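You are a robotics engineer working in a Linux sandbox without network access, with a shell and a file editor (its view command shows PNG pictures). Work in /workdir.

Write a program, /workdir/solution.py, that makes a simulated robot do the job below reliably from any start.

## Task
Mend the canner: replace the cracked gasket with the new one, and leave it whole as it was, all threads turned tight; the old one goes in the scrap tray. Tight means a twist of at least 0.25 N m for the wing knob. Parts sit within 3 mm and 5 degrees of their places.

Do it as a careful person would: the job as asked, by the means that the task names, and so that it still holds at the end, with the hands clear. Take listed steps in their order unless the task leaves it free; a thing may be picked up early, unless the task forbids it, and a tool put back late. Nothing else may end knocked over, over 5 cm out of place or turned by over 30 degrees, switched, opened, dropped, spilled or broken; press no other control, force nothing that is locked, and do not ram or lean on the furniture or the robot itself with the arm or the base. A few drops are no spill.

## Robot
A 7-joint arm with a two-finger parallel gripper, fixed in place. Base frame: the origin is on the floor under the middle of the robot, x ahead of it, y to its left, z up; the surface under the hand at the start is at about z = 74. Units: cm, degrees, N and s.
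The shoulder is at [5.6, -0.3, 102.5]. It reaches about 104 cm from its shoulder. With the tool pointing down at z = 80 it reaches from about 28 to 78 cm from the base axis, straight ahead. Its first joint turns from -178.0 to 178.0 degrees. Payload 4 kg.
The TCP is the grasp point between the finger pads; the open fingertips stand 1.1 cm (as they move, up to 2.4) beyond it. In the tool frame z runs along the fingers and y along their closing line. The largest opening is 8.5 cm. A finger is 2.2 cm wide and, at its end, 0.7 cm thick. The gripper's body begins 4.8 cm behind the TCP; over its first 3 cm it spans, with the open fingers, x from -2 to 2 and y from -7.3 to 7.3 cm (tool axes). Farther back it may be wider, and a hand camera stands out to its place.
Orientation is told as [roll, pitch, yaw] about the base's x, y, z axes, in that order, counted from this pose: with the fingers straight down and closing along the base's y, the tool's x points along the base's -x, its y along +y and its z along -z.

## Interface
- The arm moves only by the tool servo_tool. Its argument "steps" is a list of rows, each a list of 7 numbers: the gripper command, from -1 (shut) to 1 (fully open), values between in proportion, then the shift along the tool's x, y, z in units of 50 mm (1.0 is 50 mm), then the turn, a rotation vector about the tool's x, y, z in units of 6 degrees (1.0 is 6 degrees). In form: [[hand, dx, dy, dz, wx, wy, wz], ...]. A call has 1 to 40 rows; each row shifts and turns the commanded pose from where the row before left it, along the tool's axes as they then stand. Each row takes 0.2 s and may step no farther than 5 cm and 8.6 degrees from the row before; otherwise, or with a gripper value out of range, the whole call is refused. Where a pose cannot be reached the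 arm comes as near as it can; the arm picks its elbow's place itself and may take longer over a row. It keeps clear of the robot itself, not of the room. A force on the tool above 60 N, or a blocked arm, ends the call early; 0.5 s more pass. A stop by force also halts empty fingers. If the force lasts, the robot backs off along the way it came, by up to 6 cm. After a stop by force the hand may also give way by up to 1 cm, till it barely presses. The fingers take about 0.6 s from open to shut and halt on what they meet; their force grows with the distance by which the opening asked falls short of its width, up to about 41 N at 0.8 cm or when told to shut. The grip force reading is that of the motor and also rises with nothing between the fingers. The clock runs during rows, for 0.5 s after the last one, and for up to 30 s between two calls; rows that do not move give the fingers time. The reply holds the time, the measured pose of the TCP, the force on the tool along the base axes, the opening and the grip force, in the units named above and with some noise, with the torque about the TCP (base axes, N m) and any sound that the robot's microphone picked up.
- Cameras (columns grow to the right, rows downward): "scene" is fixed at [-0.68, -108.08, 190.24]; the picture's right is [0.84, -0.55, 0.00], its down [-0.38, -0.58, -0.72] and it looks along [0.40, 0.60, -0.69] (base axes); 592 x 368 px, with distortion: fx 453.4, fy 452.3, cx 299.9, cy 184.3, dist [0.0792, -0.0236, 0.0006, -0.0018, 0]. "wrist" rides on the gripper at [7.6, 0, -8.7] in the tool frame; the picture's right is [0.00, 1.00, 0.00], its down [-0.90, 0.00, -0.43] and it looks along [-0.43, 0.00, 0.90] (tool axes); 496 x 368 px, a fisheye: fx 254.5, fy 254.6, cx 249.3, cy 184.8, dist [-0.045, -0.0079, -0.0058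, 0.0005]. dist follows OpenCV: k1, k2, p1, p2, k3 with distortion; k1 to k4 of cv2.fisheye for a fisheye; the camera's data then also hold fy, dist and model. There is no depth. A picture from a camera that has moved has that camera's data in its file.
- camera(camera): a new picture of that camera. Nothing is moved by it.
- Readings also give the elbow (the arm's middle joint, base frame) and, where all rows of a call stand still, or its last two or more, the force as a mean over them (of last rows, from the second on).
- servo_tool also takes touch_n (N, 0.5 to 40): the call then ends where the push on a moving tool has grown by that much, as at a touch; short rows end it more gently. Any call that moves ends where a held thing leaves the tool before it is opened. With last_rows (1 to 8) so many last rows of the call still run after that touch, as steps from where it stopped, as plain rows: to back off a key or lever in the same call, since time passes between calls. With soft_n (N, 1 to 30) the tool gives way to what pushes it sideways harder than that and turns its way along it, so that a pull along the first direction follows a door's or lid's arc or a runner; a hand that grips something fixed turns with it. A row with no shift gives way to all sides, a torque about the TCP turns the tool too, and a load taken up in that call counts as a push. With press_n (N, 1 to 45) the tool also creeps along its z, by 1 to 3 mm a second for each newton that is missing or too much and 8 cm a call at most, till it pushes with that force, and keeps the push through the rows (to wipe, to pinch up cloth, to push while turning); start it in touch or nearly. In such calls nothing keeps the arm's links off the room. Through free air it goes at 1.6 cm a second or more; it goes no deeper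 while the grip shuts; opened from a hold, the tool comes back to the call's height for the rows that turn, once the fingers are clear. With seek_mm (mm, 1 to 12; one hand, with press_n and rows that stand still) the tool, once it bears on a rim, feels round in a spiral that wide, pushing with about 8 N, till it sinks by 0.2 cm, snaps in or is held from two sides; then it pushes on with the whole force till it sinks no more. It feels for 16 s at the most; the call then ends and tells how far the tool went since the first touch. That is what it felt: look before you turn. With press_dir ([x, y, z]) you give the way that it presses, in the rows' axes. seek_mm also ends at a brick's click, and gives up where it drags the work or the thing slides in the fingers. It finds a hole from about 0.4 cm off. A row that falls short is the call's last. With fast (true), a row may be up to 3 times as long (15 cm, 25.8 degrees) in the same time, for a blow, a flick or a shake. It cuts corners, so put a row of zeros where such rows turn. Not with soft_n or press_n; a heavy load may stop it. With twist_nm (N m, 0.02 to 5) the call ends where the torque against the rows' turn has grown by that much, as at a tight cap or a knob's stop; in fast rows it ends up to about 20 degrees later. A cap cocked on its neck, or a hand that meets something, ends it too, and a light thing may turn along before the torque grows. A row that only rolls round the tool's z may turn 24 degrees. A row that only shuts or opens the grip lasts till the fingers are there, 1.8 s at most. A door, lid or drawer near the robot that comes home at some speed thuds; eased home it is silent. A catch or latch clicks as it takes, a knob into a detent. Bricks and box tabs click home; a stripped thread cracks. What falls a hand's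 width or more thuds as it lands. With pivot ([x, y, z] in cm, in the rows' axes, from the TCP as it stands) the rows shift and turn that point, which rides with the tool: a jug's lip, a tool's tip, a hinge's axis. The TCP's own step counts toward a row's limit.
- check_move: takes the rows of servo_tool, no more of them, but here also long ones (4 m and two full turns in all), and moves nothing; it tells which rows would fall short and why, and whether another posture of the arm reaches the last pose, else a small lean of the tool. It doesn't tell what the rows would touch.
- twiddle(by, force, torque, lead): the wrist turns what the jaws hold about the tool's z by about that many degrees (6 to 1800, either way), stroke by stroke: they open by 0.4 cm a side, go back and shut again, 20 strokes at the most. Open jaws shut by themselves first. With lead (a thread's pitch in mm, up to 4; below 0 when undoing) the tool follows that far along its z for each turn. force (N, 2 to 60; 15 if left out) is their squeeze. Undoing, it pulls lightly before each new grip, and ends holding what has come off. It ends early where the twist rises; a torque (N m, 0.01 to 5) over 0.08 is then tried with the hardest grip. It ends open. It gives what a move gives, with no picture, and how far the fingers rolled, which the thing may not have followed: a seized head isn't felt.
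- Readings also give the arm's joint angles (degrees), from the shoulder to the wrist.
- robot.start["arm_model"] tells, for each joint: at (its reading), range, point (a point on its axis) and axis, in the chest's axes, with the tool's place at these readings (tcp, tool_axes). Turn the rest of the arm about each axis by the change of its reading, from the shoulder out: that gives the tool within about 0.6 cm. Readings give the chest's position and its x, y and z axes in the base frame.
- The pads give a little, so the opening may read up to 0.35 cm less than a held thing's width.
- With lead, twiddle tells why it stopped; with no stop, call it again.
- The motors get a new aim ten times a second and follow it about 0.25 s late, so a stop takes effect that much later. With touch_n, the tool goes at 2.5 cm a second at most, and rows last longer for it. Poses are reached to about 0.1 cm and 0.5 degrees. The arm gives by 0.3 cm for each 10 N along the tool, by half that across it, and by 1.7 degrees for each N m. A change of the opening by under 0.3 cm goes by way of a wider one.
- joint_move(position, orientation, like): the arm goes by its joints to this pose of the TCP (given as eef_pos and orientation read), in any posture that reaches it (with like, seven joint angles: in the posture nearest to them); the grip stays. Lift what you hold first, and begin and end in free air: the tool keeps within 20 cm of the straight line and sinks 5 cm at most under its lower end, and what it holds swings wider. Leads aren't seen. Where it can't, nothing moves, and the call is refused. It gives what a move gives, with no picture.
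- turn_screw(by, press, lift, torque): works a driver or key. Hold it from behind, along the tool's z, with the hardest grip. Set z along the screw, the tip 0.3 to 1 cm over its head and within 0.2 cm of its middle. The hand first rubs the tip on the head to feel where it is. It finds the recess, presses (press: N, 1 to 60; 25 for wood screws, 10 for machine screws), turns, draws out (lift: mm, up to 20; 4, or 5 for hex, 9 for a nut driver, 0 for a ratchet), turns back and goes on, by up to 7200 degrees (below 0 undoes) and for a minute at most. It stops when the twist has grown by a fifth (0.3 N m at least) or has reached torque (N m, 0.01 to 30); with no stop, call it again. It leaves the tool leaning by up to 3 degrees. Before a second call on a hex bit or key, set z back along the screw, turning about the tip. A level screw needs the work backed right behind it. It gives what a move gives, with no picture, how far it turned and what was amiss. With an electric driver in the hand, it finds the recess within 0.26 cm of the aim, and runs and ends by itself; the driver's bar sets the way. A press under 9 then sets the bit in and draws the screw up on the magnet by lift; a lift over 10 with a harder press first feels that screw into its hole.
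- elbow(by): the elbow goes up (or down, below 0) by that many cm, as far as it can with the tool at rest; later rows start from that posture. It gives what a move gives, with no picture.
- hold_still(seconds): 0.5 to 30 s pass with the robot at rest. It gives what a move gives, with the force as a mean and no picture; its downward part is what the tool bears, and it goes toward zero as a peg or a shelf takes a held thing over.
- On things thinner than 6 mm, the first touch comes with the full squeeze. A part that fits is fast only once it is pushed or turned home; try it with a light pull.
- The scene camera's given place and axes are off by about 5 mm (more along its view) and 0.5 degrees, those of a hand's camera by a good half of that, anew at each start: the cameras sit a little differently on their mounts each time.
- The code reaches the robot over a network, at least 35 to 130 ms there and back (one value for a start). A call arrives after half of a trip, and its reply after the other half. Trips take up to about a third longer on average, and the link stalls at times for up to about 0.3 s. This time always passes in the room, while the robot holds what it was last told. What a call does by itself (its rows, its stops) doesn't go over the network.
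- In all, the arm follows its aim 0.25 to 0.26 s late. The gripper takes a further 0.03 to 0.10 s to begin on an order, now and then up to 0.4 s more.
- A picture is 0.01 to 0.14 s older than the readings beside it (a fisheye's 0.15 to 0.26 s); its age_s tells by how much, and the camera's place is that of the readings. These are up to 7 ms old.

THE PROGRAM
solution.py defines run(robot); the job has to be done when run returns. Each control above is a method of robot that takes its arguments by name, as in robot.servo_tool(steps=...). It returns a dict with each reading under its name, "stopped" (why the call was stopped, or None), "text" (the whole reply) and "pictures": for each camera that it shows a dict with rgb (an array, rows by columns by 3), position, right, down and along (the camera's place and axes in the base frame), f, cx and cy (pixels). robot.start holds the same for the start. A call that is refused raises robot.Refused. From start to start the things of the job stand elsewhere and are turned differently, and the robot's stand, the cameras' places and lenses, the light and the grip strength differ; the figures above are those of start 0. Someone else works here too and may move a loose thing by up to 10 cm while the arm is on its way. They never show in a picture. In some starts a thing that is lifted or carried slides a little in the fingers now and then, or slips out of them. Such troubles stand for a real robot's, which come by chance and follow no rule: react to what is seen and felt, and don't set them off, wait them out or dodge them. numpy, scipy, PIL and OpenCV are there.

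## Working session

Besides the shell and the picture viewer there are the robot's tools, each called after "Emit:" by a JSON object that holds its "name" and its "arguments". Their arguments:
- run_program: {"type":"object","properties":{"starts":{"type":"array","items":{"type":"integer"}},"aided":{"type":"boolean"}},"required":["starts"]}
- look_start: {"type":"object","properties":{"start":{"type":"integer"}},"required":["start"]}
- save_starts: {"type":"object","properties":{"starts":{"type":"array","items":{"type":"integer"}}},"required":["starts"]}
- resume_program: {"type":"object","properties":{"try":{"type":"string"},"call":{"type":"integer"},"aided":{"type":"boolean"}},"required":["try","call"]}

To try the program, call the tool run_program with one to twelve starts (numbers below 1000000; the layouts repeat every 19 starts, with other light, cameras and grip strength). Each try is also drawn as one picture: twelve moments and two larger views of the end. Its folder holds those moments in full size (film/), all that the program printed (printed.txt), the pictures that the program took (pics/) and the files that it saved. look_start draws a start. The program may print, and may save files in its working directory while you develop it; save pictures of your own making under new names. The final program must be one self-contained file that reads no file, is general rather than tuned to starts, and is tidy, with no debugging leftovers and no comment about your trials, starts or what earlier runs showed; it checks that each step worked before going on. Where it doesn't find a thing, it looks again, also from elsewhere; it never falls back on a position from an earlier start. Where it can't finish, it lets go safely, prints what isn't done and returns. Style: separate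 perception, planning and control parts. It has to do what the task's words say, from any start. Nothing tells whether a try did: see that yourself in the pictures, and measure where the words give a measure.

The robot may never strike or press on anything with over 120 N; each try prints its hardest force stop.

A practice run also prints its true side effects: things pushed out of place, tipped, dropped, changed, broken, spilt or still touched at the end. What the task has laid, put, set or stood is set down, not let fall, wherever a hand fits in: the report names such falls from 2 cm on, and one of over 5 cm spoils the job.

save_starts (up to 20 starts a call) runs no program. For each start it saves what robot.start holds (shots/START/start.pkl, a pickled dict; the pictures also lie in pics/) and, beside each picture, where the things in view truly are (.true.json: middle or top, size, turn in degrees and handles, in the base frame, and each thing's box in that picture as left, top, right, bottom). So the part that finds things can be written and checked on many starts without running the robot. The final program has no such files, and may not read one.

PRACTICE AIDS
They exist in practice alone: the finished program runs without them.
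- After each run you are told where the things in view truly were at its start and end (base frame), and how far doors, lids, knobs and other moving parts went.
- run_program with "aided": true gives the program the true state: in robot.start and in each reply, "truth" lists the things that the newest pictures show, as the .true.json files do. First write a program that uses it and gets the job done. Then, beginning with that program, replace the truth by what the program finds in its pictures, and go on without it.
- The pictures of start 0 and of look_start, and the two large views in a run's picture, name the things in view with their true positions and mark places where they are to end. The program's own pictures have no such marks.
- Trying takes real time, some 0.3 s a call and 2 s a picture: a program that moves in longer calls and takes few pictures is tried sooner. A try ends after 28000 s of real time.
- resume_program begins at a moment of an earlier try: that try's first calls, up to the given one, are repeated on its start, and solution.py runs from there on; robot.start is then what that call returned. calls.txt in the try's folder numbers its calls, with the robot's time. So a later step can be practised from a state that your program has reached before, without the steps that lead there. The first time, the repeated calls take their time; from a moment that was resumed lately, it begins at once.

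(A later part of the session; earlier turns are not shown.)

```bash
cd /workdir && cat src/d_things.py
```

```text
# =============================================================================
# Perception: what the things of the job look like
# =============================================================================

def about_studs(points):
    """The same points at each stud; x counts outward from the stud."""
    points = np.asarray(points, float) + [STUD_CIRCLE, 0, 0]
    return np.vstack([placed(pose_at((0, 0), 0, a), points) for a in STUD_ANGLES])


def between_lugs(points, margin):
    distance = np.min([np.abs(wrap(bearing(points) - a)) for a in STUD_ANGLES], axis=0)
    return points[distance > margin]


def lug_outline(radius, taper, z):
    """Points and normals of three tapered, round-ended lugs."""
    normals = heading(np.linspace(taper - 90, 90 - taper, 15))
    points = radius * normals
    for side, length in itertools.product((-1, 1), (0.3, 0.6, 0.9, 1.2, 1.5)):
        normal = heading(side * (90 - taper))
        points = np.vstack([points, radius * normal + length * heading(side * (180 - taper))])
        normals = np.vstack([normals, normal])
    return about_studs(points + z * UP), about_studs(normals) - about_studs(0 * normals)


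def lid_outline():
    rim = between_lugs(circle(FLANGE_RADIUS, FLANGE_HEIGHT, 120), 13)
    points, normals = lug_outline(1.5, 15.0, FLANGE_HEIGHT)
    return Outline(np.vstack([rim, points]), np.vstack([heading(bearing(rim)), normals]), None)


def lugged_pattern(radius, z):
    beside_lugs = [(0, 2.9, z), (0, -2.9, z), (2.3, 0, z), (1.6, 1.9, z), (1.6, -1.9, z)]
    return [Patch("blue", circle(radius - 0.7, z, 60), -1.0),
            Patch("blue", between_lugs(circle(radius + 1.0, z, 60), 16), 1.0),
            Patch("blue", about_studs(circle(0.9, z, 8)), -0.7),
            Patch("blue", about_studs(beside_lugs), 0.4)]


def ring_pattern(name):
    return [Patch(name, circle(RING_RADIUS + offset, 0.7 * RING_HEIGHT, 90), weight)
            for offset, weight in ((0, 1.0), (1.7, -0.5), (-1.7, -0.5))]


def square(half, z, count):
    """Points along the sides of a square, short of its corners, and their outward normals."""
    side = box((half,), np.linspace(-0.8, 0.8, count) * half, (z,))
    turns = [pose_at((0, 0), 0, a) for a in (0, 90, 180, 270)]
    return np.vstack([placed(t, side) for t in turns]), np.repeat(heading([t[3] for t in turns]), count, axis=0)


def knob_shapes():
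    """The hub and the two wings."""
    hub = np.vstack([circle(HUB_RADIUS, z, 16) for z in (0, HUB_HEIGHT)])
    profile = np.vstack([circle(0.9, 0, 12)[:, :2] + [WING_REACH - 0.9, KNOB_HEIGHT - 0.9], [0.8, HUB_HEIGHT]])
    wing = np.array([(x, y, z) for x, z in profile for y in (-0.27, 0.27)])
    return [hub, wing, wing * [-1, 1, 1]]


LID_OUTLINE = lid_outline()
POT_OUTLINE = Outline(*lug_outline(1.37, 17.7, 0.0), None)
RING_OUTLINE = Outline(np.vstack([circle(r, RING_HEIGHT, 120) for r in (RING_OUTER, RING_INNER)]),
                       np.vstack([circle(r, 0, 120) for r in (1, -1)]), RING_HEIGHT)
TRAY_OUTLINE = Outline(*square(TRAY_HALF, TRAY_HEIGHT, 20), TRAY_HEIGHT)
KNOB_SHAPES, KNOB_BORE = knob_shapes(), circle(BORE_RADIUS, HUB_HEIGHT, 16)
COLOURS = {"new gasket": "red", "old gasket": "grey"}

LID_PATTERN = lugged_pattern(FLANGE_RADIUS, FLANGE_HEIGHT) + [
    Patch("dark", box(np.linspace(-4, 4, 9), (-0.5, 0.5), (HANDLE_HEIGHT,)), 0.7),
    Patch("metal", box(np.linspace(-4, 4, 9), (-5, -7), (2.0,)), 0.4)]
POT_PATTERN = lugged_pattern(POT_RADIUS, 0.0)
TRAY_PATTERN = [Patch("yellow", square(TRAY_HALF + offset, TRAY_HEIGHT / 2, 15)[0], weight)
                for offset, weight in ((-1.2, 1.0), (-7.0, 0.5), (1.4, -1.0))]
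KNOB_PATTERN = [Patch("knob", np.vstack([circle(r, HUB_HEIGHT, 8) for r in (0.4, 0.8)]), 1.0),
                Patch("knob", circle(3.6, HUB_HEIGHT, 24), -1.0)]


def grain_of(image):
    """The direction of the edges, as a doubled angle's cosine and sine, each times the squared slope; and that."""
    x, y = cv2.Sobel(image, cv2.CV_32F, 1, 0, scale=1 / 8), cv2.Sobel(image, cv2.CV_32F, 0, 1, scale=1 / 8)
    return np.array([x * x - y * y, 2 * x * y, x * x + y * y])


class KnobWindow:
    """The part of a view around a knob, enlarged, for comparing with a knob's silhouette."""

    SIZE = (240, 240)

    def __init__(self, view, pose):
        middle = placed(pose, [0, 0, KNOB_HEIGHT / 2])
        scale = view.focal[0] / np.linalg.norm(middle - view.place)
        self.view, self.zoom, self.corner = view, 24 / scale, view.project(middle) - 5 * scale
        warp = self.zoom * np.column_stack([np.eye(2), -self.corner])
        self.clear, colour, rgb = (cv2.warpAffine(image, warp, self.SIZE, borderMode=cv2.BORDER_REPLICATE)
                                   for image in (view.clear, view.map("knob"), view.map("rgb")))
        self.colour = colour * self.clear
        r, g, b = cv2.split(np.log(cv2.GaussianBlur(rgb, (0, 0), 1.2) + 10))
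        grain = grain_of(g) + grain_of(2 * (b - r))
        self.grain = grain[:2] * self.clear / (grain[2] + 0.001)

    def _draw(self, pose, shapes):
        """The shapes' mask, cut out with a margin, and the rows and columns that it covers."""
        mask = self.view.silhouette([placed(pose, s) for s in shapes], self.corner, self.SIZE, self.zoom)
        x, y, width, height = cv2.boundingRect(mask)
        part = np.s_[max(y - 7, 0):y + height + 7, max(x - 7, 0):x + width + 7]
        return mask[part], part

    def _edges(self, mask, part):
        """How well the picture's edges run along a mask's border, be it lighter or darker inside."""
        border = grain_of(cv2.GaussianBlur(mask.astype(np.float32), (0, 0), 1.0))
        length = np.sqrt(border[2])
        agreement = (border[:2] * self.grain[:, part[0], part[1]]).sum(axis=0) / (length + 1e-6)
        return agreement.sum() / max((length * self.clear[part]).sum(), 0.4 * length.sum(), 1)

    def match(self, pose):
        """How well a knob at this pose accounts for the colours and edges (at most 1)."""
        mask, part = self._draw(pose, KNOB_SHAPES)
        inside, halo = mask > 0, cv2.dilate(mask, np.ones((13, 13), np.uint8)) > mask
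        area = max(self.clear[part][inside].sum(), 0.4 * inside.sum(), 1)
        colour = (self.colour[part][inside].sum() - self.colour[part][halo].sum()) / area
        return 0.2 * colour + 0.6 * self._edges(mask, part) + 0.2 * self._edges(*self._draw(pose, [KNOB_BORE]))


def fit_knob(view, guesses, moves):
    """Improves the best few guesses by ever smaller steps along the moves. Returns the best pose and its match."""
    match = KnobWindow(view, np.mean(guesses, axis=0)).match

    def improved(pose):
        best = match(pose)
        for scale, move, sign in itertools.product((1, 1, 0.5, 0.5, 0.25, 0.25, 0.12), moves, (1, -1)):
            for _ in range(4):
                trial = pose + sign * scale * move
                score = match(trial)
                if score <= best:
                    break
                pose, best = trial, score
        return pose, best

    return max(map(improved, sorted(guesses, key=match)[-3:]), key=lambda found: found[1])


def fit_upright_knob(view, place, doubt):
    """The pose of a knob that stands within doubt of a place, turned any way."""
    offsets = np.arange(-doubt, doubt + 0.01, 0.3)
    guesses = [pose_at(place[:2] + shift[:2], place[2], yaw)
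               for shift in box(offsets, offsets, (0,)) for yaw in range(0, 180, 10)]
    return fit_knob(view, guesses, np.diag([0.2, 0.2, 0, 5, 0, 0])[[0, 1, 3]])


# =============================================================================
# Perception: where the things are. Each finder returns a pose, or None.
# =============================================================================

def search_levels(views, pattern, near, reach, levels, yaws=(0,)):
    cell = 0.4 if reach < 20 else 0.6
    return max((search(views, pattern, z, near, reach, yaws, cell) for z in levels), key=lambda found: found[1])


def find_lid(views, near, reach, levels=(LID_SEAT, TABLE)):
    guess, score = search_levels(views, LID_PATTERN, near, reach, levels, near[3] + np.arange(-180, 180, 5))
    if score < 0.42:
        return None
    fit = fit_outline(views, LID_OUTLINE, metal_edge, guess, (1, 1, 0, 4, 0, 0), (0.9, 0.6, 0.4, 0.25))
    return fit.pose if fit.support > 0.25 else None


def find_open_pot(views, near, reach):
    guess, score = search_levels(views, POT_PATTERN, near, reach, (RIM,), near[3] + np.arange(-56, 57, 4))
    if score < 0.45:
        return None
    fit = fit_outline(views, POT_OUTLINE, metal_edge, guess, (1, 1, 0, 4, 0, 0), (0.8, 0.5, 0.3, 0.2))
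    return fit.pose if fit.support > 0.3 else None


def find_gasket(colour, views, near, reach, levels=(TABLE, RIM)):
    guess, score = search_levels(views, ring_pattern(colour), near, reach, levels)
    if score < 0.4:
        return None
    fit = fit_outline(views, RING_OUTLINE, class_edge(colour), guess, (1, 1, 0, 0, 0, 0))
    return fit.pose if fit.support > 0.25 else None


def find_old_gasket(views, near, reach):
    """Grey on grey doesn't show: a gasket that was on the pot and isn't seen elsewhere is taken to lie on it."""
    pose = find_gasket(COLOURS["old gasket"], views, near, reach, (TABLE,))
    return find_open_pot(views, near, reach) if pose is None and near[2] > RIM - 1 else pose


def find_tray(views, near, reach):
    guess, score = search_levels(views, TRAY_PATTERN, near, reach, (TABLE,), np.arange(0, 90, 6))
    if score < 0.45:
        return None
    fit = fit_outline(views, TRAY_OUTLINE, class_edge("yellow"), guess, (1, 1, 0, 4, 0, 0), (1.2, 0.7, 0.4))
    return fit.pose if fit.support > 0.25 else guess


def find_loose_knob(views, near, reach, possible):
    tried = []

    def untried(places):
        return np.all([possible(places)] + [gap(places, place) > 2.5 for place in tried], axis=0)

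    for _ in range(6):
        guess, score = search(views, KNOB_PATTERN, TABLE, near, reach, cell=0.25, possible=untried)
        if score < 0.45:
            return None
        nearest = min(views, key=lambda v: (not v.shows(guess[None, :3])[0], gap(v.place, guess)))
        pose, match = fit_upright_knob(nearest, guess, 1.2)
        if match > 0.43:
            return pose
        tried.append(guess)
    return None


def find_knob_on_stud(view, stud):
    pose, match = fit_upright_knob(view, stud, 0.3)
    return pose if match > 0.4 else None


def find_held_knob(view, expected):
    along_pads, about_z = np.concatenate([axes_of(view.hand)[:, 0], np.zeros(3)]), np.eye(6)[3]
    square_on = turned(expected, wrap(view.hand[3] - expected[3], 180))
    guesses = [square_on + shift * along_pads + skew * about_z
               for shift in np.linspace(-0.9, 0.9, 13) for skew in range(-24, 25, 8)]
    pose, match = fit_knob(view, guesses, [0.15 * along_pads, 4 * about_z])
    return turned(pose, expected[3] - pose[3]) if match > 0.38 else None


def find_held_gasket(colour, view, expected):
    """One view tells a ring's lean poorly, so it is taken as unchanged unless the outline speaks against that."""
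    level, leaning = (fit_outline([view], RING_OUTLINE, class_edge(colour), expected, doubt)
                      for doubt in ((0.5, 0.5, 0, 0, 0, 0), (0.5, 0.5, 0.2, 0, 2, 2)))
    fit = level if level.support > 0.65 * leaning.support else leaning
    return fit.pose if fit.support > 0.3 else None


def find_held(name, view, expected):
    """The pose of the thing in the fingers."""
    if name in COLOURS:
        return find_held_gasket(COLOURS[name], view, expected)
    if name != "lid":
        return find_held_knob(view, expected)
    fit = fit_outline([view], LID_OUTLINE, metal_edge, expected, (0.5, 0.5, 0.2, 1, 1, 1), (0.9, 0.6, 0.4, 0.25))
    return fit.pose if fit.support > 0.3 else None


def calibrate_camera(views, lid):
    """Fits the camera's mount to views of the lid from several sides. Returns the lid's pose."""
    return fit_outline(views, LID_OUTLINE, metal_edge, lid, (1, 1, 0, 4, 0, 0), (0.9, 0.7, 0.5, 0.3, 0.2, 0.2),
                       np.array([0.3, 0.3, 0.3, 0.4, 0.4, 0.4])).pose


def hull_of(mask):
    hull = cv2.convexHull(cv2.findNonZero(mask.astype(np.uint8)))
    return cv2.fillConvexPoly(np.zeros(mask.shape, np.uint8), hull, 1)


def opened(mask, size):
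    """The mask without its parts that are narrower than size."""
    return cv2.morphologyEx(mask.astype(np.uint8), cv2.MORPH_OPEN, np.ones((size, size), np.uint8))


def bare_table(views, grid, canner, flat_things, before):
    """Which points of a 1 cm grid are table top with nothing on it but the things of the job.

    flat_things lists the discs (x, y, radius) that they cover. What the canner hides is as it was before.
    """
    points = grid + TABLE * UP
    body = placed(canner, np.vstack([circle(r, z, 24) for r, z in ((12.5, -RIM_HEIGHT), (16, -4), (16, 5), (9, 10))]))
    shown = np.array([v.sample(v.clear, points) > 0.5 for v in views])
    hidden = np.array([v.sample(v.silhouette([body]), points) > 0 for v in views])
    blue = (shown & np.array([v.sample(v.map("blue"), points) > 0.4 for v in views])).any(axis=0)
    bare = blue | (before & shown.any(axis=0) & (hidden | ~shown).all(axis=0))
    for x, y, radius in flat_things:
        bare |= gap(grid, (x, y)) < radius + 1.5
    bare = opened(cv2.morphologyEx(bare.astype(np.uint8), cv2.MORPH_CLOSE, np.ones((3, 3), np.uint8)), 7)
    _, parts, sizes, _ = cv2.connectedComponentsWithStats(bare, connectivity=4)
    bare = parts == 1 + sizes[1:, cv2.CC_STAT_AREA].argmax()
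    return bare & (hull_of(opened(bare & blue, 3)) > 0)
```

```bash
cd /workdir && cat src/e_plan.py src/f_arm.py
```

```text
# =============================================================================
# Planning: reach, free room, places and ways
# =============================================================================

SHOULDER = np.array([5.8, 0.0, 102.5])
ARM_REACH, WRIST_HEIGHT, NEAREST = 72.0, 30.0, 29.0
TALL = TABLE + 28       # what stands on the table and isn't part of the job may be this high
HIGH = TALL + 10        # from here up the empty hand may swing freely

# Things as sets of upright discs: x, y, radius, bottom and top in the thing's own frame.
LUG_PLACES = about_studs([[0, 0, 0]])[:, :2]
LID_DISCS = np.array([[0, 0, FLANGE_RADIUS, 0, 1], [0, 0, 9.5, 0, 4], [0, 0, 8.3, 0, HANDLE_HEIGHT]]
                     + [[x, y, 1.8, 0, 1] for x, y in LUG_PLACES])
POT_DISCS = np.array([[0, 0, POT_RADIUS, -RIM_HEIGHT, RING_HEIGHT]]
                     + [[x, y, 2.5, -2, 5] for x, y in LUG_PLACES]
                     + [[x, y, 2.6, -5, 0] for x, y, _ in box((-12, 12), (-2, 2), (0,))])
RING_DISCS = np.array([[0, 0, RING_OUTER, 0, RING_HEIGHT]])
KNOB_DISCS = np.array([[0, 0, WING_REACH, 0, KNOB_HEIGHT]])
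TRAY_DISCS = np.array([[x, y, 3.2, 0, TRAY_HEIGHT] for x, y, _ in box(*[np.linspace(-10.8, 10.8, 5)] * 2, (0,))])
HAND_DISCS = np.array([[0, 0, 3.0, -2.4, 60], [0, 0, 5.2, 2.0, 60], [0, 5.3, 2.6, 4.5, 60],
                       [0, -5.3, 2.6, 4.5, 60], [-7.8, 0, 4.0, 6.5, 60]])
DISCS = dict(pot=POT_DISCS, lid=LID_DISCS, gasket=RING_DISCS, knob=KNOB_DISCS, tray=TRAY_DISCS, hand=HAND_DISCS)


def azimuth(place):
    return bearing(np.asarray(place)[..., :2] - SHOULDER[:2])


def facing(place, yaw, period=180, middle=180):
    """The equivalent yaw that is nearest to middle, counted from the arm's direction.

    At 180 the wrist joint is in the middle of its range and the camera on the far side of the hand.
    """
    wanted = azimuth(place) + middle
    return wanted + wrap(yaw - wanted, period)


def overreach(pose):
    return np.linalg.norm(placed(pose, WRIST_HEIGHT * UP) - SHOULDER) - ARM_REACH


def in_reach(pose):
    return overreach(pose) <= 0 and gap(pose, SHOULDER) >= NEAREST


def leaning_out(pose):
    """The pose with the fingers leaning outward just as much as the arm needs to reach it."""
    step = np.concatenate([np.zeros(4), 0.5 * heading(azimuth(pose) - 90)[:2]])
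    for _ in range(60):
        if overreach(pose) <= 0:
            break
        pose = pose + step
    return pose


def discs_at(kind, poses):
    """A thing's discs in the base frame, for one upright pose or an array of them."""
    own = DISCS[kind]
    poses = np.asarray(poses)[..., None, :]
    centres = poses[..., :3] + own[:, :1] * heading(poses[..., 3]) + own[:, 1:2] * heading(poses[..., 3] + 90)
    radii = np.broadcast_to(own[:, 2:3], centres[..., 2:].shape)
    return np.concatenate([centres[..., :2], radii, centres[..., 2:] + own[:, 3:]], -1)


def line(start, end, stride=2.0):
    count = int(max(np.linalg.norm((end - start)[:3]) / stride, abs(end[3] - start[3]) / 10)) + 2
    return np.linspace(start, end, count)


def kind_of(name):
    """A "new gasket" is a gasket, and a "first knob" a knob."""
    return name.split()[-1]


def shortfall(value, wanted):
    return np.maximum(wanted - value, 0)


def excess(value, limit):
    return np.maximum(value - limit, 0)


class Scene:
    """The table top and the things on it, as they were last seen."""

    def __init__(self, grid, bare, things):
        """bare tells for each point of the 1 cm grid whether it is table with no stranger on it."""
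        self.grid, self.bare, self.things = grid, bare, things
        kernel = np.ones((5, 5), np.uint8)
        strangers = cv2.dilate(opened(cv2.erode(hull_of(bare), kernel) & ~bare, 5), kernel) & ~bare
        self._footing, self._strangers = (cv2.distanceTransform(m.astype(np.uint8), cv2.DIST_L2, 0) - 0.5
                                          for m in (bare, 1 - strangers))

    def imagining(self, changes):
        """A copy in which things stand elsewhere, or are gone (None)."""
        other = copy.copy(self)
        other.things = {name: pose for name, pose in {**self.things, **changes}.items() if pose is not None}
        return other

    def _read(self, layer, places):
        cells = np.round(np.asarray(places)[..., :2] - self.grid[0, 0, :2]).astype(int)
        cells = np.clip(cells, 0, np.array(layer.shape) - 1)
        return layer[cells[..., 0], cells[..., 1]]

    def footing(self, places):
        """How far the bare table extends round each place."""
        return self._read(self._footing, places)

    def to_strangers(self, places):
        return self._read(self._strangers, places)

    def room(self, kind, poses, skip=(), headroom=1.0):
        """The clearance of a thing at each of the poses from all but the skipped things."""
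        own = discs_at(kind, poses)
        clear = np.where(own[..., 3] < TALL, self.to_strangers(own) - own[..., 2], 99.0)
        for name, pose in self.things.items():
            if name not in skip:
                other = discs_at(kind_of(name), pose)
                apart = gap(own[..., None, :], other) - own[..., 2:3] - other[:, 2]
                level = (own[..., 3:4] < other[:, 4] + headroom) & (own[..., 4:5] + headroom > other[:, 3])
                clear = np.minimum(clear, np.where(level, apart, 99.0).min(axis=-1))
        return clear.min(axis=-1)

    def places(self, z, yaws, distances, footing, spacing=2):
        """Upright poses over the table, within a range of distances from the shoulder."""
        points = self.grid[::spacing, ::spacing].reshape(-1, 3)
        distance = gap(points, SHOULDER)
        points = points[(distance >= distances[0]) & (distance <= distances[1]) & (self.footing(points) > footing)]
        return np.vstack([np.column_stack([points + z * UP, np.tile([yaw, 0, 0], (len(points), 1))]) for yaw in yaws])


def cheapest(poses, cost, fits):
    """The best of the fitting poses and its cost, or None at an infinite cost."""
    if not fits.any():
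        return None, np.inf
    return poses[fits][cost[fits].argmin()], cost[fits].min()


def plan_rest(scene, name, yaws, near, spacing=1):
    """A free place on the table for the lid or a gasket, and its cost."""
    kind = kind_of(name)
    poses = scene.places(TABLE, yaws, (33, 66 if kind == "lid" else 72), 11.0, spacing)
    room = np.min([scene.room(kind, raised(poses, dz), (name,)) for dz in (0, RIM_HEIGHT - 1.5)], axis=0)
    cost = (0.1 * gap(poses, near) + 0.03 * np.abs(poses[:, 3] - near[3]) + 3 * shortfall(room, 3.5)
            + 1.5 * shortfall(scene.footing(poses), 14) + excess(gap(poses, SHOULDER), 62))
    return cheapest(poses, cost, room > 1.0)


def plan_lid_rest(scene, spacing=1):
    pot = unwound(scene.things["pot"], scene.things["lid"][3])
    return plan_rest(scene, "lid", pot[3] + np.array([0, -30, 30, 60]), pot, spacing)


def plan_knob_rest(scene, name, near):
    """A free place on the table for a knob, with its wings turned so that the hand fits in."""
    poses = scene.places(TABLE, (0, 45, 90, 135), (31, 66), 4.5)
    poses[:, 3] = facing(poses, poses[:, 3])
    room = np.minimum(scene.room("knob", poses, (name,)), scene.room("hand", raised(poses, KNOB_GRIP), (name,)))
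    cost = 0.15 * gap(poses, near) + 2 * shortfall(room, 4.5) + shortfall(scene.footing(poses), 10)
    return cheapest(poses, cost, room > 1.0)[0]


def plan_slide(scene, goal):
    """Poses along which the canner can be slid to the goal, or None."""
    start, own = scene.things["pot"], ("pot", "lid")
    needed = min(1.5, scene.room("pot", np.array([start, goal]), own).min() - 0.4)
    offsets = np.arange(-12, 13, 4)
    for detour in sorted(box(offsets, offsets, (0,)), key=np.linalg.norm):
        via = (start + goal) / 2 + np.concatenate([detour, np.zeros(3)])
        poses = np.vstack([line(start, via), line(via, goal)])
        if (gap(via, SHOULDER) <= max(gap(start, SHOULDER), gap(goal, SHOULDER))
                and scene.footing(poses).min() > 9 and scene.room("pot", poses, own).min() >= needed):
            return [via, goal]
    return None


def plan_work_place(scene):
    """A pose of the canner at which the hand can turn all three knobs and that leaves room for the lid."""
    home = scene.things["pot"]
    poses = scene.places(RIM, home[3] + np.arange(-60, 61, 20), (38, 60), 13.5)
    studs = discs_at("pot", poses)[:, 1:4]
    farthest, nearest = gap(studs, SHOULDER).max(axis=1), gap(studs, SHOULDER).min(axis=1)
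    room, sweep = scene.room("pot", poses, ("pot", "lid")), scene.to_strangers(studs).min(axis=1)
    cost = (0.3 * gap(poses, home) + 0.08 * np.abs(poses[:, 3] - home[3]) + 2 * excess(farthest, 63.5)
            + 2 * shortfall(room, 3) + shortfall(sweep, 14) + shortfall(nearest, 35))
    open_ = (farthest < 66.5) & (nearest > 31) & (room > 1.2) & (sweep > 12)
    best, best_cost = None, np.inf
    while open_.any() and cost[open_].min() < best_cost:
        pose, own_cost = cheapest(poses, cost, open_)
        open_ &= (gap(poses, pose) > 2.1) | (np.abs(poses[:, 3] - pose[3]) > 21)
        total = own_cost + plan_lid_rest(scene.imagining({"pot": pose}), spacing=2)[1]
        if total < best_cost and plan_slide(scene, pose):
            best, best_cost = pose, total
    return best


def plan_gasket_rest(scene):
    """A place for the new gasket that leaves a work place for the canner, or None."""
    name = "new gasket"
    work = plan_work_place(scene.imagining({name: None}))
    if work is None:
        return None
    lid = plan_lid_rest(scene.imagining({name: None, "pot": work}))[0]
    reserved = {"work pot": work, "passing pot": (work + scene.things["pot"]) / 2, "resting lid": lid}
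    return plan_rest(scene.imagining(reserved), name, (0,), scene.things[name])[0]


def ring_grips(scene, name, ring):
    """The ways of holding a gasket at a pose across its cord, as poses of the hand, and their costs."""
    angles, sides = box(np.arange(0, 360, 10), (90, -90), (0,)).T[:2]
    places = placed(ring, RING_RADIUS * heading(angles - ring[3])) + RING_GRIP * UP
    hands = np.column_stack([places, facing(places, angles + sides, 360), 0 * angles, 0 * angles])
    under = [other for other in ("pot", "tray") if gap(scene.things[other], ring) < 6]
    room = scene.room("hand", hands, [name, *under], headroom=0)
    if "pot" in under:
        room = np.minimum(room, np.min([gap(hands, stud) for stud in studs_of(scene.things["pot"])], axis=0) - 5)
    if "tray" in under:
        room = np.minimum(room, 1.5 + np.abs(wrap(angles - scene.things["tray"][3], 90)) / 20)
    wrist, distance = np.abs(hands[:, 3] - azimuth(hands) - 180), gap(hands, SHOULDER)
    possible = np.array([in_reach(raised(hand, 3)) for hand in hands]) & (wrist < 125) & (room > 0.3)
    cost = (0.02 * wrist + 0.1 * excess(wrist, 80) + 2 * shortfall(room, 3)
            + 0.5 * shortfall(distance, 34) + 0.5 * excess(distance, 60))
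    return hands, np.where(possible, cost, np.inf)


def plan_gasket_move(scene, name, goal):
    """The hand's pose for taking a gasket, and the gasket's pose when it is laid down at the goal."""
    ring = scene.things[name]
    (takes, take_cost), (puts, put_cost) = ring_grips(scene, name, ring), ring_grips(scene, name, goal)
    turn = puts[:, 3] - takes[:, 3:4]
    same_side = np.indices(turn.shape).sum(axis=0) % 2 == 0
    cost = np.where(same_side, take_cost[:, None] + put_cost + 0.01 * np.abs(turn), np.inf)
    if np.isinf(cost.min()):
        raise Trouble(f"the hand can't get at the {name}")
    take, put = np.unravel_index(cost.argmin(), cost.shape)
    return takes[take], pose_at(goal, goal[2], ring[3] + turn[take, put])


def plan_escape(scene, name, pose):
    """The least level shift that takes a lifted thing out from under the pot's lugs and handles."""
    shifts = np.array(sorted(box(np.arange(-8, 9), np.arange(-8, 9), (0,)), key=np.linalg.norm))
    shifts = np.hstack([shifts, np.zeros_like(shifts)])
    room = np.min([scene.room(kind_of(name), raised(pose, z - pose[2]) + shifts, (name,), headroom=0.5)
                   for z in (pose[2], RIM - 1.5)], axis=0)
    return shifts[np.argmax(np.minimum(room, 1.5))]


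def plan_knob_grip(scene, name, knob):
    """The hand's pose for taking a loose knob by its hub."""
    hands = np.array([pose_at(knob, knob[2] + KNOB_GRIP, facing(knob, knob[3] + half + skew, 360))
                      for half in (0, 180) for skew in (0, -20, 20)])
    wrist = np.abs(hands[:, 3] - azimuth(knob) - 180)
    room = scene.room("hand", hands, (name,), headroom=0)
    cost = 0.01 * wrist + 0.2 * np.abs(wrap(hands[:, 3] - knob[3], 180)) + 8 * shortfall(room, 1.0)
    return hands[np.where(wrist < 140, cost, np.inf).argmin()]


def plan_handle_grip(lids):
    """The hand's poses for taking the lid's handle through a series of poses, with the wrist at ease."""
    hands = raised(np.array(lids), LID_GRIP)
    options = [turned(hands, facing(hands[0], hands[0, 3] + half, 360) - hands[0, 3]) for half in (0, 180)]
    return min(options, key=lambda poses: np.abs(poses[:, 3] - azimuth(poses) - 180).max())


def plan_viewpoint(scene, place, z):
    """A pose of the hand over a place, at least so high, from which it can look with any yaw."""
    outward = max(NEAREST + 2 - gap(place, SHOULDER), 0) - excess(gap(place, SHOULDER), 70)
    for height in np.arange(z, max(z + 1, HIGH), 1.5):
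        pose = pose_at(place[:3] + outward * heading(azimuth(place)), height, azimuth(place) + 180)
        if scene.room("hand", np.array([turned(pose, a) for a in (-90, 0, 90)]), headroom=2.0).min() > 1.0:
            break
    return pose


def plan_way(scene, start, end, load=None):
    """Poses that take the hand, and a load (name, pose at the start), over or round all things.

    The way goes up, across and down. Both ends are taken to be clear above.
    """
    skip = () if load is None else (load[0],)
    sideways = np.concatenate([heading(bearing(end - start) + 90), np.zeros(3)])
    lowest = max(start[2], end[2])
    options = itertools.product(np.arange(lowest, max(lowest + 1, TALL + 12), 2.0), (0, -5, 5, -10, 10, -16, 16))
    for z, detour in sorted(options, key=lambda option: option[0] + 0.4 * abs(option[1])):
        first, last = raised(start, z - start[2]), raised(end, z - end[2])
        via = (first + last) / 2 + detour * sideways
        hands = np.vstack([line(first, via), line(via, last)])
        room = scene.room("hand", hands, skip, headroom=2.0).min()
        if load is not None:
            loads = np.array([carried(load[1], start, hand) for hand in hands])
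            room = min(room, scene.room(kind_of(load[0]), loads, skip, headroom=2.0).min())
        if room > 1.5 and gap(hands, SHOULDER).min() >= min(NEAREST, gap(start, SHOULDER), gap(end, SHOULDER)) - 0.1:
            return [first, via, last, end] if detour else [first, last, end]
    raise Trouble("there is no free way for the hand")


# =============================================================================
# Control: the arm
# =============================================================================

ROWS_PER_CALL, SHIFT_UNIT, TURN_UNIT, FULL_OPENING = 40, 5.0, 6.0, 8.5
MOST_TURN = 7.5     # in one row
SHUT = 0.0


def tool_step(before, after):
    """The shift and the turn, along the tool's axes, from one pose to the next."""
    axes = axes_of(before) @ TOOL_DOWN
    turn = Rotation.from_matrix(axes.T @ axes_of(after) @ TOOL_DOWN).as_rotvec(degrees=True)
    return axes.T @ (after - before)[:3], turn


def rows_for(change, stride, turn):
    return max(1, int(np.ceil(max(np.linalg.norm(change[:3]) / stride, np.linalg.norm(change[3:]) / turn) - 1e-6)))


class Motion:
    """Rows for servo_tool, built on from a commanded pose and opening."""

    def __init__(self, pose, opening):
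        self.pose, self.opening = pose, opening
        self.rows, self.aims = [], []

    def step(self, pose):
        shift, turn = tool_step(self.pose, pose)
        row = np.concatenate([[2 * self.opening / FULL_OPENING - 1], shift / SHIFT_UNIT, turn / TURN_UNIT])
        self.rows.append(np.round(row, 6).tolist())
        self.aims.append((pose, self.opening))
        self.pose = pose
        return self

    def wait(self):
        return self.step(self.pose)

    def fingers(self, opening):
        self.opening = opening
        return self.wait()

    def roll(self, angle, per_row=22.5):
        count = int(np.ceil(abs(angle) / per_row - 1e-6))
        for _ in range(count):
            self.step(turned(self.pose, angle / count))
        return self

    def by(self, change, stride=0.5, turn=MOST_TURN):
        """An even move."""
        count = rows_for(change, stride, turn)
        for _ in range(count):
            self.step(self.pose + change / count)
        return self

    def up(self, dz, stride=0.5):
        return self.by(raised(np.zeros(6), dz), stride)

    def to(self, pose, stride=3.8, turn=MOST_TURN):
        """A straight move that starts and ends gently; the hand leans where it couldn't reach upright."""
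        start, change = self.pose, leaning_out(pose) - self.pose
        if np.abs(np.delete(change, 3)).max() < 1e-3:
            return self.roll(change[3], 2.5 * turn)
        lengths = np.array([0.5] + [1.0] * rows_for(change, 1.2 * stride, 1.2 * turn) + [0.5])
        for part in np.cumsum(lengths) / lengths.sum():
            self.by(leaning_out(start + part * change) - self.pose, 1.2 * stride, MOST_TURN)
        return self


class Arm:
    """Runs motions and keeps the commanded pose (aim) and the latest readings."""

    def __init__(self, robot):
        self.robot, self.optics = robot, Optics()
        self._note(robot.start)
        self.aim, self.asked_opening = self.pose, min(self.opening, FULL_OPENING)

    def _note(self, reply):
        position = np.array(reply["eef_pos"], float)
        axes = Rotation.from_euler("xyz", reply["orientation"], degrees=True).as_matrix()
        self.joints, self.elbow = reply["joint angles"], np.array(reply["elbow"], float)
        self.pose = pose_of(position, axes, azimuth(position) + 180 + self.joints[6])
        self.opening = reply["opening"]
        self.pull = -(reply.get("mean force") or reply["wrist_force"])[2]

    def motion(self):
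        return Motion(self.aim, self.asked_opening)

    def run(self, motion, **options):
        """Carries out a motion. Tells whether it ended early on what the options ask for."""
        for first in range(0, len(motion.rows), ROWS_PER_CALL):
            rows = motion.rows[first:first + ROWS_PER_CALL]
            reply = self.robot.servo_tool(steps=rows, **options)
            self._note(reply)
            self.aim, self.asked_opening = motion.aims[first + len(rows) - 1]
            stopped = reply["stopped"] or ""
            short = any(key.startswith("out of reach") for key in reply)
            astray = np.abs(self.aim - self.pose) > [2, 2, 2, 8, 8, 8]
            if stopped or short or astray.any() or "press_n" in options:
                self.aim = self.pose
            if "left the tool" in stopped:
                raise Dropped()
            if "blocked" in stopped or "limit" in stopped:
                raise Trouble(f"the arm met something ({stopped})")
            if short:
                raise FellShort("a pose is out of the arm's reach")
            if stopped:
                return True
        return False

    def swing(self, pose):
        """Goes by the joints to a pose high above the table, in the posture with most play in each joint."""
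        pose = leaning_out(pose)
        angles = Rotation.from_matrix(axes_of(pose)).as_euler("xyz", degrees=True)
        posture = [azimuth(pose), 20, 0, 70, 0, 85, pose[3] - azimuth(pose) - 180]
        reply = self.robot.joint_move(position=pose[:3].tolist(), orientation=angles.tolist(),
                                      like=np.round(posture, 1).tolist())
        self._note(reply)
        if reply["stopped"]:
            self.aim = self.pose
            raise Trouble(f"the arm met something ({reply['stopped']})")
        self.aim = unwound(pose, self.pose[3])

    @property
    def is_wound_up(self):
        """Whether the first joint points far from the hand, so that it may run into its end."""
        return abs(self.joints[0] - azimuth(self.pose)) > 75

    def raise_elbow(self):
        """Brings back an elbow that has wandered to one side."""
        if abs((self.elbow - SHOULDER) @ heading(azimuth(self.pose) + 90)) > 16:
            self._note(self.robot.elbow(by=20))

    def follow(self, poses, opening=None, stride=3.8, turn=MOST_TURN):
        motion = self.motion()
        if opening is not None:
            motion.opening = opening
        for pose in poses:
            if not np.allclose(leaning_out(pose), motion.pose, atol=0.02):
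                motion.to(pose, stride, turn).wait()
        self.run(motion.wait())

    def settle(self, pose, tolerance=0.07, tries=3):
        """Takes out what friction in the joints leaves between the hand and a pose."""
        for _ in range(tries):
            error = pose - self.pose
            if np.linalg.norm(error[:3]) < tolerance and abs(error[3]) < 0.25:
                return
            self.run(self.motion().by(np.clip(error, -1, 1) * [0.7, 0.7, 0.7, 1, 0, 0]))

    def fingers(self, opening):
        self.run(self.motion().fingers(opening))

    def lower(self, z, touch, stride=0.3):
        """Goes down to a height. Tells whether it touched something on the way."""
        return self.run(self.motion().up(z - self.pose[2], stride), touch_n=touch)

    def look(self):
        return View(self.robot.camera(camera="wrist")["pictures"]["wrist"], self.optics, self.pose, self.opening)
```

```bash
cd /workdir && cat src/g_bench.py src/h_knobs.py
```

```text
# =============================================================================
# Control: looking for things and handling them
# =============================================================================

# For each kind: the opening before taking it, its width between the pads, the touch that sets it down
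# and the opening that lets it go.
Handling = namedtuple("Handling", "opening widths touch release")
HANDLING = dict(lid=Handling(5.0, (1.8, 2.6), 5.0, 5.0),
                gasket=Handling(3.0, (0.6, 1.4), 3.0, 2.4),
                knob=Handling(4.8, (1.9, 2.7), 2.0, 4.5))
SURVEY_HEIGHT, SURVEY_LEAN, VIEW_DISTANCE, LOWEST_VIEW = 120.0, -25.0, 15.3, 101.0
TABLE_MIDDLE = pose_at((55, 0), TABLE)


class Bench:
    """Moves the hand among the things and keeps the scene up to date."""

    def __init__(self, robot):
        self.arm = Arm(robot)
        self.things = {}        # their poses, by name
        self.scene = None
        self.overview = []      # the pictures of the last survey
        self.views = []         # the pictures in which a thing was last located
        self.load = None        # the name of the thing in the fingers
        self._hold = None       # its pose and the hand's at one moment

    # --- looking ---

    @property
    def looking_opening(self):
        return FULL_OPENING if self.load is None else SHUT

    def sweep(self, variant=0):
        """Pictures of the whole table from high up; each variant takes them from other places."""
        x, shift = ((46, 0), (42, 8), (50, -7))[variant % 3]
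        self.rise(self.looking_opening)
        views = []
        for y in sorted(np.array([-32, -11, 10, 31]) + shift, reverse=bool(self.arm.pose[1] > 0)):
            self.arm.swing(np.array([x, y, SURVEY_HEIGHT, 180, 0, SURVEY_LEAN]))
            views.append(self.arm.look())
        return views

    def finder(self, name):
        if kind_of(name) == "knob":
            others = np.vstack([discs_at(kind_of(other), pose) for other, pose in self.things.items()
                                if other != name and kind_of(other) in ("knob", "lid", "pot")])
            return partial(find_loose_knob, possible=lambda places: (self.scene.footing(places) > 0)
                           & (gap(places[..., None, :], others) > others[:, 2]).all(axis=-1))
        return {"lid": find_lid, "pot": find_open_pot, "tray": find_tray, "old gasket": find_old_gasket,
                "new gasket": partial(find_gasket, COLOURS["new gasket"])}[name]

    def survey(self):
        """Finds the things that lie on the table, and maps the free room."""
        first = not self.things
        missing = ["lid", "new gasket", "tray"] if first else [n for n, p in self.things.items() if p[2] < RIM - 5]
        for attempt in range(3):
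            self.overview = self.sweep(attempt)
            if first:
                self.arm.optics.balance(self.overview)
            for name in list(missing):
                areas = [(self.things[name], 2), (self.things[name], 14)] if name in self.things else []
                for near, reach in areas + [(TABLE_MIDDLE, 75)]:
                    pose = self.finder(name)(self.overview, near, reach)
                    if pose is not None:
                        self.things[name] = pose
                        missing.remove(name)
                        break
            if not missing:
                break
        if first and missing:
            raise Trouble(f"the {missing[0]} can't be found")
        self.things.setdefault("pot", raised(self.things["lid"], -RING_HEIGHT))
        self.map_table()

    def map_table(self):
        flat = [discs_at(kind_of(name), pose)[:, :3] for name, pose in self.things.items() if pose[2] < RIM - 5]
        grid = grid_of((10, 110), (-85, 85), 1.0)
        before = True if self.scene is None else self.scene.bare
        bare = bare_table(self.overview, grid, self.things["pot"], np.vstack(flat), before)
        self.scene = Scene(grid, bare, self.things)

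    def views_over(self, place, z, turns=(0,)):
        pose = plan_viewpoint(self.scene, place, z)
        views = []
        for turn in sorted(turns, key=lambda angle: abs(pose[3] + angle - self.arm.aim[3])):
            self.go(turned(pose, turn), self.looking_opening)
            views.append(self.arm.look())
        return views

    def locate(self, name, turns=(0,)):
        """Looks at a thing from above, where it was last seen, and failing that from elsewhere."""
        things, find = self.things, self.finder(name)
        for attempt in attempts(5, f"the {name} can't be found"):
            near = things[name]
            height = max(near[2] + VIEW_DISTANCE, LOWEST_VIEW)
            self.views = self.views_over(near, height, np.add(turns, 25 * (attempt % 2)))
            for reach in (2, 14):
                pose = find(self.views, near, reach)
                if pose is not None:
                    break
            seen_well = pose is not None and gap(pose, near) < 5
            if pose is None:
                pose = find(self.sweep(attempt), pose_at(TABLE_MIDDLE, TABLE, near[3]), 75)
            if pose is not None:
                things[name] = pose
            if seen_well:
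                return pose

    def locate_canner(self, calibrate=False):
        """The pose of the pot, from its lid."""
        lid = self.locate("lid", (-90, 90))
        if abs(lid[2] - LID_SEAT) > 1:
            raise Trouble("the lid isn't on the pot")
        if calibrate:
            more = self.views_over(lid, lid[2] + 12, (30,)) + self.views_over(lid, lid[2] + 21, (-30,))
            self.things["lid"] = lid = calibrate_camera(self.views + more, lid)
        self.things["pot"] = raised(lid, -RING_HEIGHT)
        return self.things["pot"]

    # --- handling ---

    @property
    def load_pose(self):
        return carried(*self._hold, self.arm.pose)

    def hand_for(self, pose):
        """The hand's pose that puts the load at a pose."""
        thing, hand = self._hold
        return carried(hand, thing, pose)

    def rise(self, opening=None):
        with suppress(FellShort):
            self.arm.follow([raised(self.arm.aim, shortfall(self.arm.aim[2], HIGH))], opening)

    def go(self, pose, opening=None):
        """Takes the hand, and its load, clear of all things to a pose."""
        for attempt in attempts(3, "the arm can't reach a place"):
            if self.load is None and (attempt or self.arm.is_wound_up or self.arm.aim[2] >= HIGH):
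                self.rise()
                self.arm.swing(raised(pose, shortfall(pose[2], HIGH)))
            else:
                self.arm.raise_elbow()
            with suppress(FellShort):
                if self.load is None:
                    return self.arm.follow(plan_way(self.scene, self.arm.aim, pose), opening)
                way = plan_way(self.scene, self.arm.aim, pose, (self.load, self.load_pose))
                return self.arm.follow(way, stride=2.8, turn=6.0)

    def close_in(self, hand, opening, hover=4.5):
        """Brings the open fingers down to a grip. Tells whether they got there untouched."""
        above = raised(hand, hover)
        self.go(above, opening)
        if self.arm.run(self.arm.motion().to(hand, stride=0.6), touch_n=6):
            self.arm.follow([above])
            return False
        self.arm.settle(hand, tries=2)
        return True

    def take(self, name, hand):
        """Grips a thing. Tells whether the fingers have it."""
        handling = HANDLING[kind_of(name)]
        if not self.close_in(hand, handling.opening):
            return False
        self.arm.fingers(SHUT)
        if not handling.widths[0] < self.arm.opening < handling.widths[1]:
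            self.let_go(max(handling.opening, min(self.arm.opening + 1.5, FULL_OPENING)))
            return False
        self.hold(name, self.things[name])
        return True

    def hold(self, name, pose):
        self.load, self._hold = name, (pose, self.arm.pose)

    def lift(self, height):
        self.arm.run(self.arm.motion().up(0.6, 0.3).up(height - 0.6, 1.0).wait())
        self.check_grip()

    def check_grip(self):
        if self.arm.opening < 0.4:
            raise Dropped()

    def look_at_load(self):
        """Measures how the load lies in the fingers. Returns how far it has slid."""
        self.check_grip()
        expected = self.load_pose
        pose = find_held(self.load, self.arm.look(), expected)
        if pose is None:
            return np.inf
        self.hold(self.load, pose)
        return np.linalg.norm((pose - expected)[:3])

    def bring(self, pose, hover=1.0):
        """Carries the load to a pose in the air, allowing for how it lies in the fingers."""
        self.go(self.hand_for(raised(pose, hover)))
        self.look_at_load()
        touch = HANDLING[kind_of(self.load)].touch
        if not self.arm.run(self.arm.motion().to(self.hand_for(pose), stride=0.45).wait(), touch_n=touch + 2):
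            self.arm.settle(self.hand_for(pose))

    def set_down(self, z):
        """Lowers the load till it bears. Returns how far above the height z it then stands."""
        touch = HANDLING[kind_of(self.load)].touch
        self.arm.lower(self.arm.pose[2] + z - 1.3 - self.load_pose[2], touch, stride=0.2)
        self.check_grip()
        return self.load_pose[2] - z

    def put(self, pose):
        """Sets the load down at a pose and lets it go, unless it bears too early or not at all. Tells which."""
        self.bring(raised(pose, 1.0), hover=2.5)
        if not -1.0 < self.set_down(pose[2]) < 0.8:
            self.lift(3.0)
            return False
        name, rest = self.load, self.load_pose
        self.let_go(HANDLING[kind_of(name)].release)
        self.things[name] = pose_at(rest, pose[2], rest[3])
        return True

    def put_away(self, plan):
        """Sets the load down on the table, at a place that plan finds in a scene."""
        tried = {}
        for attempt in attempts(4, f"the {self.load} can't be set down"):
            rest = plan(self.scene.imagining(tried))
            if rest is None:
                raise Trouble(f"there is no room for the {self.load}")
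            if self.put(rest):
                return
            tried[f"obstacle {attempt} knob"] = rest

    def let_go(self, opening):
        self.load = None
        self.arm.run(self.arm.motion().fingers(opening).to(raised(self.arm.aim, 4.5), stride=1.3).wait())

    def lose_load(self):
        """After a slip the thing is to be sought below the hand."""
        if self.load is not None:
            self.things[self.load] = pose_at(self.load_pose, TABLE, self.load_pose[3])
        self.let_go(HANDLING["knob"].release)


# =============================================================================
# Control: the wing knobs
# =============================================================================

STROKE_OPENING = 6.4        # the fingers pass round the wings
STROKE_FROM, STROKE_TO = 90, 270    # the hand's yaw, counted from the arm's direction
SNUG, TIGHT = 0.15, 0.40    # N m
THREAD_TURNS = (STUD_TOP - 0.1 - KNOB_SEAT) / PITCH


class Stud:
    """Runs a wing knob up and down one stud, half a turn at a stroke."""

    def __init__(self, bench, place):
        self.bench, self.arm = bench, bench.arm
        self.place = pose_at(place, KNOB_SEAT)
        self.low, self.high = azimuth(place) + STROKE_FROM, azimuth(place) + STROKE_TO

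    def _reach_round_knob(self, middle):
        """Finds the seated knob and puts the open fingers beside its hub, at a yaw near middle."""
        yaw = facing(self.place, self.bench.things["pot"][3], middle=middle)
        hand = pose_at(self.place, KNOB_SEAT + KNOB_GRIP, yaw)
        for attempt in attempts(4, "the hand can't get at a knob"):
            self.bench.go(turned(raised(hand, 4.5), 30 * (attempt % 2)), STROKE_OPENING)
            knob = find_knob_on_stud(self.arm.look(), self.place)
            if knob is not None:
                hand = pose_at(knob, hand[2], facing(knob, knob[3], middle=middle))
                if self.bench.close_in(hand, STROKE_OPENING):
                    return

    def _is_on_thread(self):
        """Pulls lightly at the knob in the fingers."""
        for _ in range(6):
            self.arm.run(self.arm.motion().up(0.15).wait().wait())
            if self.arm.pull > 2.0:
                return True
        return False

    def _regrip(self, axis, z, yaw):
        """Opens the fingers and swings them round the wings to the start of a stroke."""
        motion = self.arm.motion().fingers(STROKE_OPENING)
        self.arm.run(motion.by(pose_at(axis, z, motion.pose[3]) - motion.pose).roll(yaw - motion.pose[3]))

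    def unscrew(self):
        """Ends with the knob in the fingers, off the thread. Returns its pose."""
        self._reach_round_knob(middle=STROKE_FROM + 45)
        axis, turns = self.arm.aim, 0.0
        for stroke in attempts(24, "a knob won't come off its stud"):
            angle = self.high - self.arm.aim[3]
            self.arm.run(self.arm.motion().fingers(SHUT).roll(angle, 22.5 if stroke else 9.0))
            if self.arm.opening < 0.4:
                raise Trouble("the fingers have missed a knob")
            turns += angle / 360
            if turns > THREAD_TURNS - 2.5 and not self._is_on_thread():
                return raised(self.arm.pose, -KNOB_GRIP)
            self._regrip(axis, axis[2] + PITCH * min(turns, THREAD_TURNS), self.low)

    def start_thread(self, feel):
        """Sets the knob in the fingers on the stud and turns it. Tells whether the thread has taken."""
        bench, arm = self.bench, self.arm
        angle = 280 if feel else 200
        skew = bench.load_pose[3] - arm.pose[3]
        bench.bring(pose_at(self.place, STUD_TOP + 0.5, (self.low + self.high + angle) / 2 + skew))
        bench.set_down(STUD_TOP)
        if feel:
            arm.run(arm.motion().wait().wait(), press_n=8, seek_mm=6)
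        knob, hand = bench.load_pose, arm.aim
        motion = arm.motion()
        for part in np.linspace(0, angle, angle // 8 + 1)[1:]:
            motion.step(carried(hand, pose_at(knob, 0), pose_at(knob, 0, -part)))
        arm.run(motion, press_n=4)
        if not self._is_on_thread():
            bench.lift(1.5)
            return False
        self.place, bench.load = pose_at(bench.load_pose, KNOB_SEAT), None
        return True

    def run_down(self):
        """Turns the started knob till it is snug."""
        turns = 0.5
        for _ in attempts(24, "a knob won't come down to its seat"):
            start = self.high + 20 - (self.high + 20 - self.arm.pose[3]) % 180
            self._regrip(self.place, KNOB_SEAT + KNOB_GRIP + PITCH * max(THREAD_TURNS - turns, 0), start)
            pace = 22.5 if turns < THREAD_TURNS - 1.0 else 8.0
            resisted = self.arm.run(self.arm.motion().fingers(SHUT).roll(self.low - start, pace), twist_nm=SNUG)
            turns += (start - self.arm.pose[3]) / 360
            if resisted and turns > THREAD_TURNS - 1.5:
                return self.bench.let_go(STROKE_OPENING)

    def tighten(self):
        for _ in attempts(6, "a knob doesn't get tight"):
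            self._reach_round_knob(middle=STROKE_TO - 60)
            self.arm.fingers(SHUT)
            gripped = self.arm.opening > HUB_RADIUS
            tight = gripped and self.arm.run(self.arm.motion().roll(-80, 4.0), twist_nm=TIGHT)
            self.bench.let_go(STROKE_OPENING)
            if tight:
                return
```

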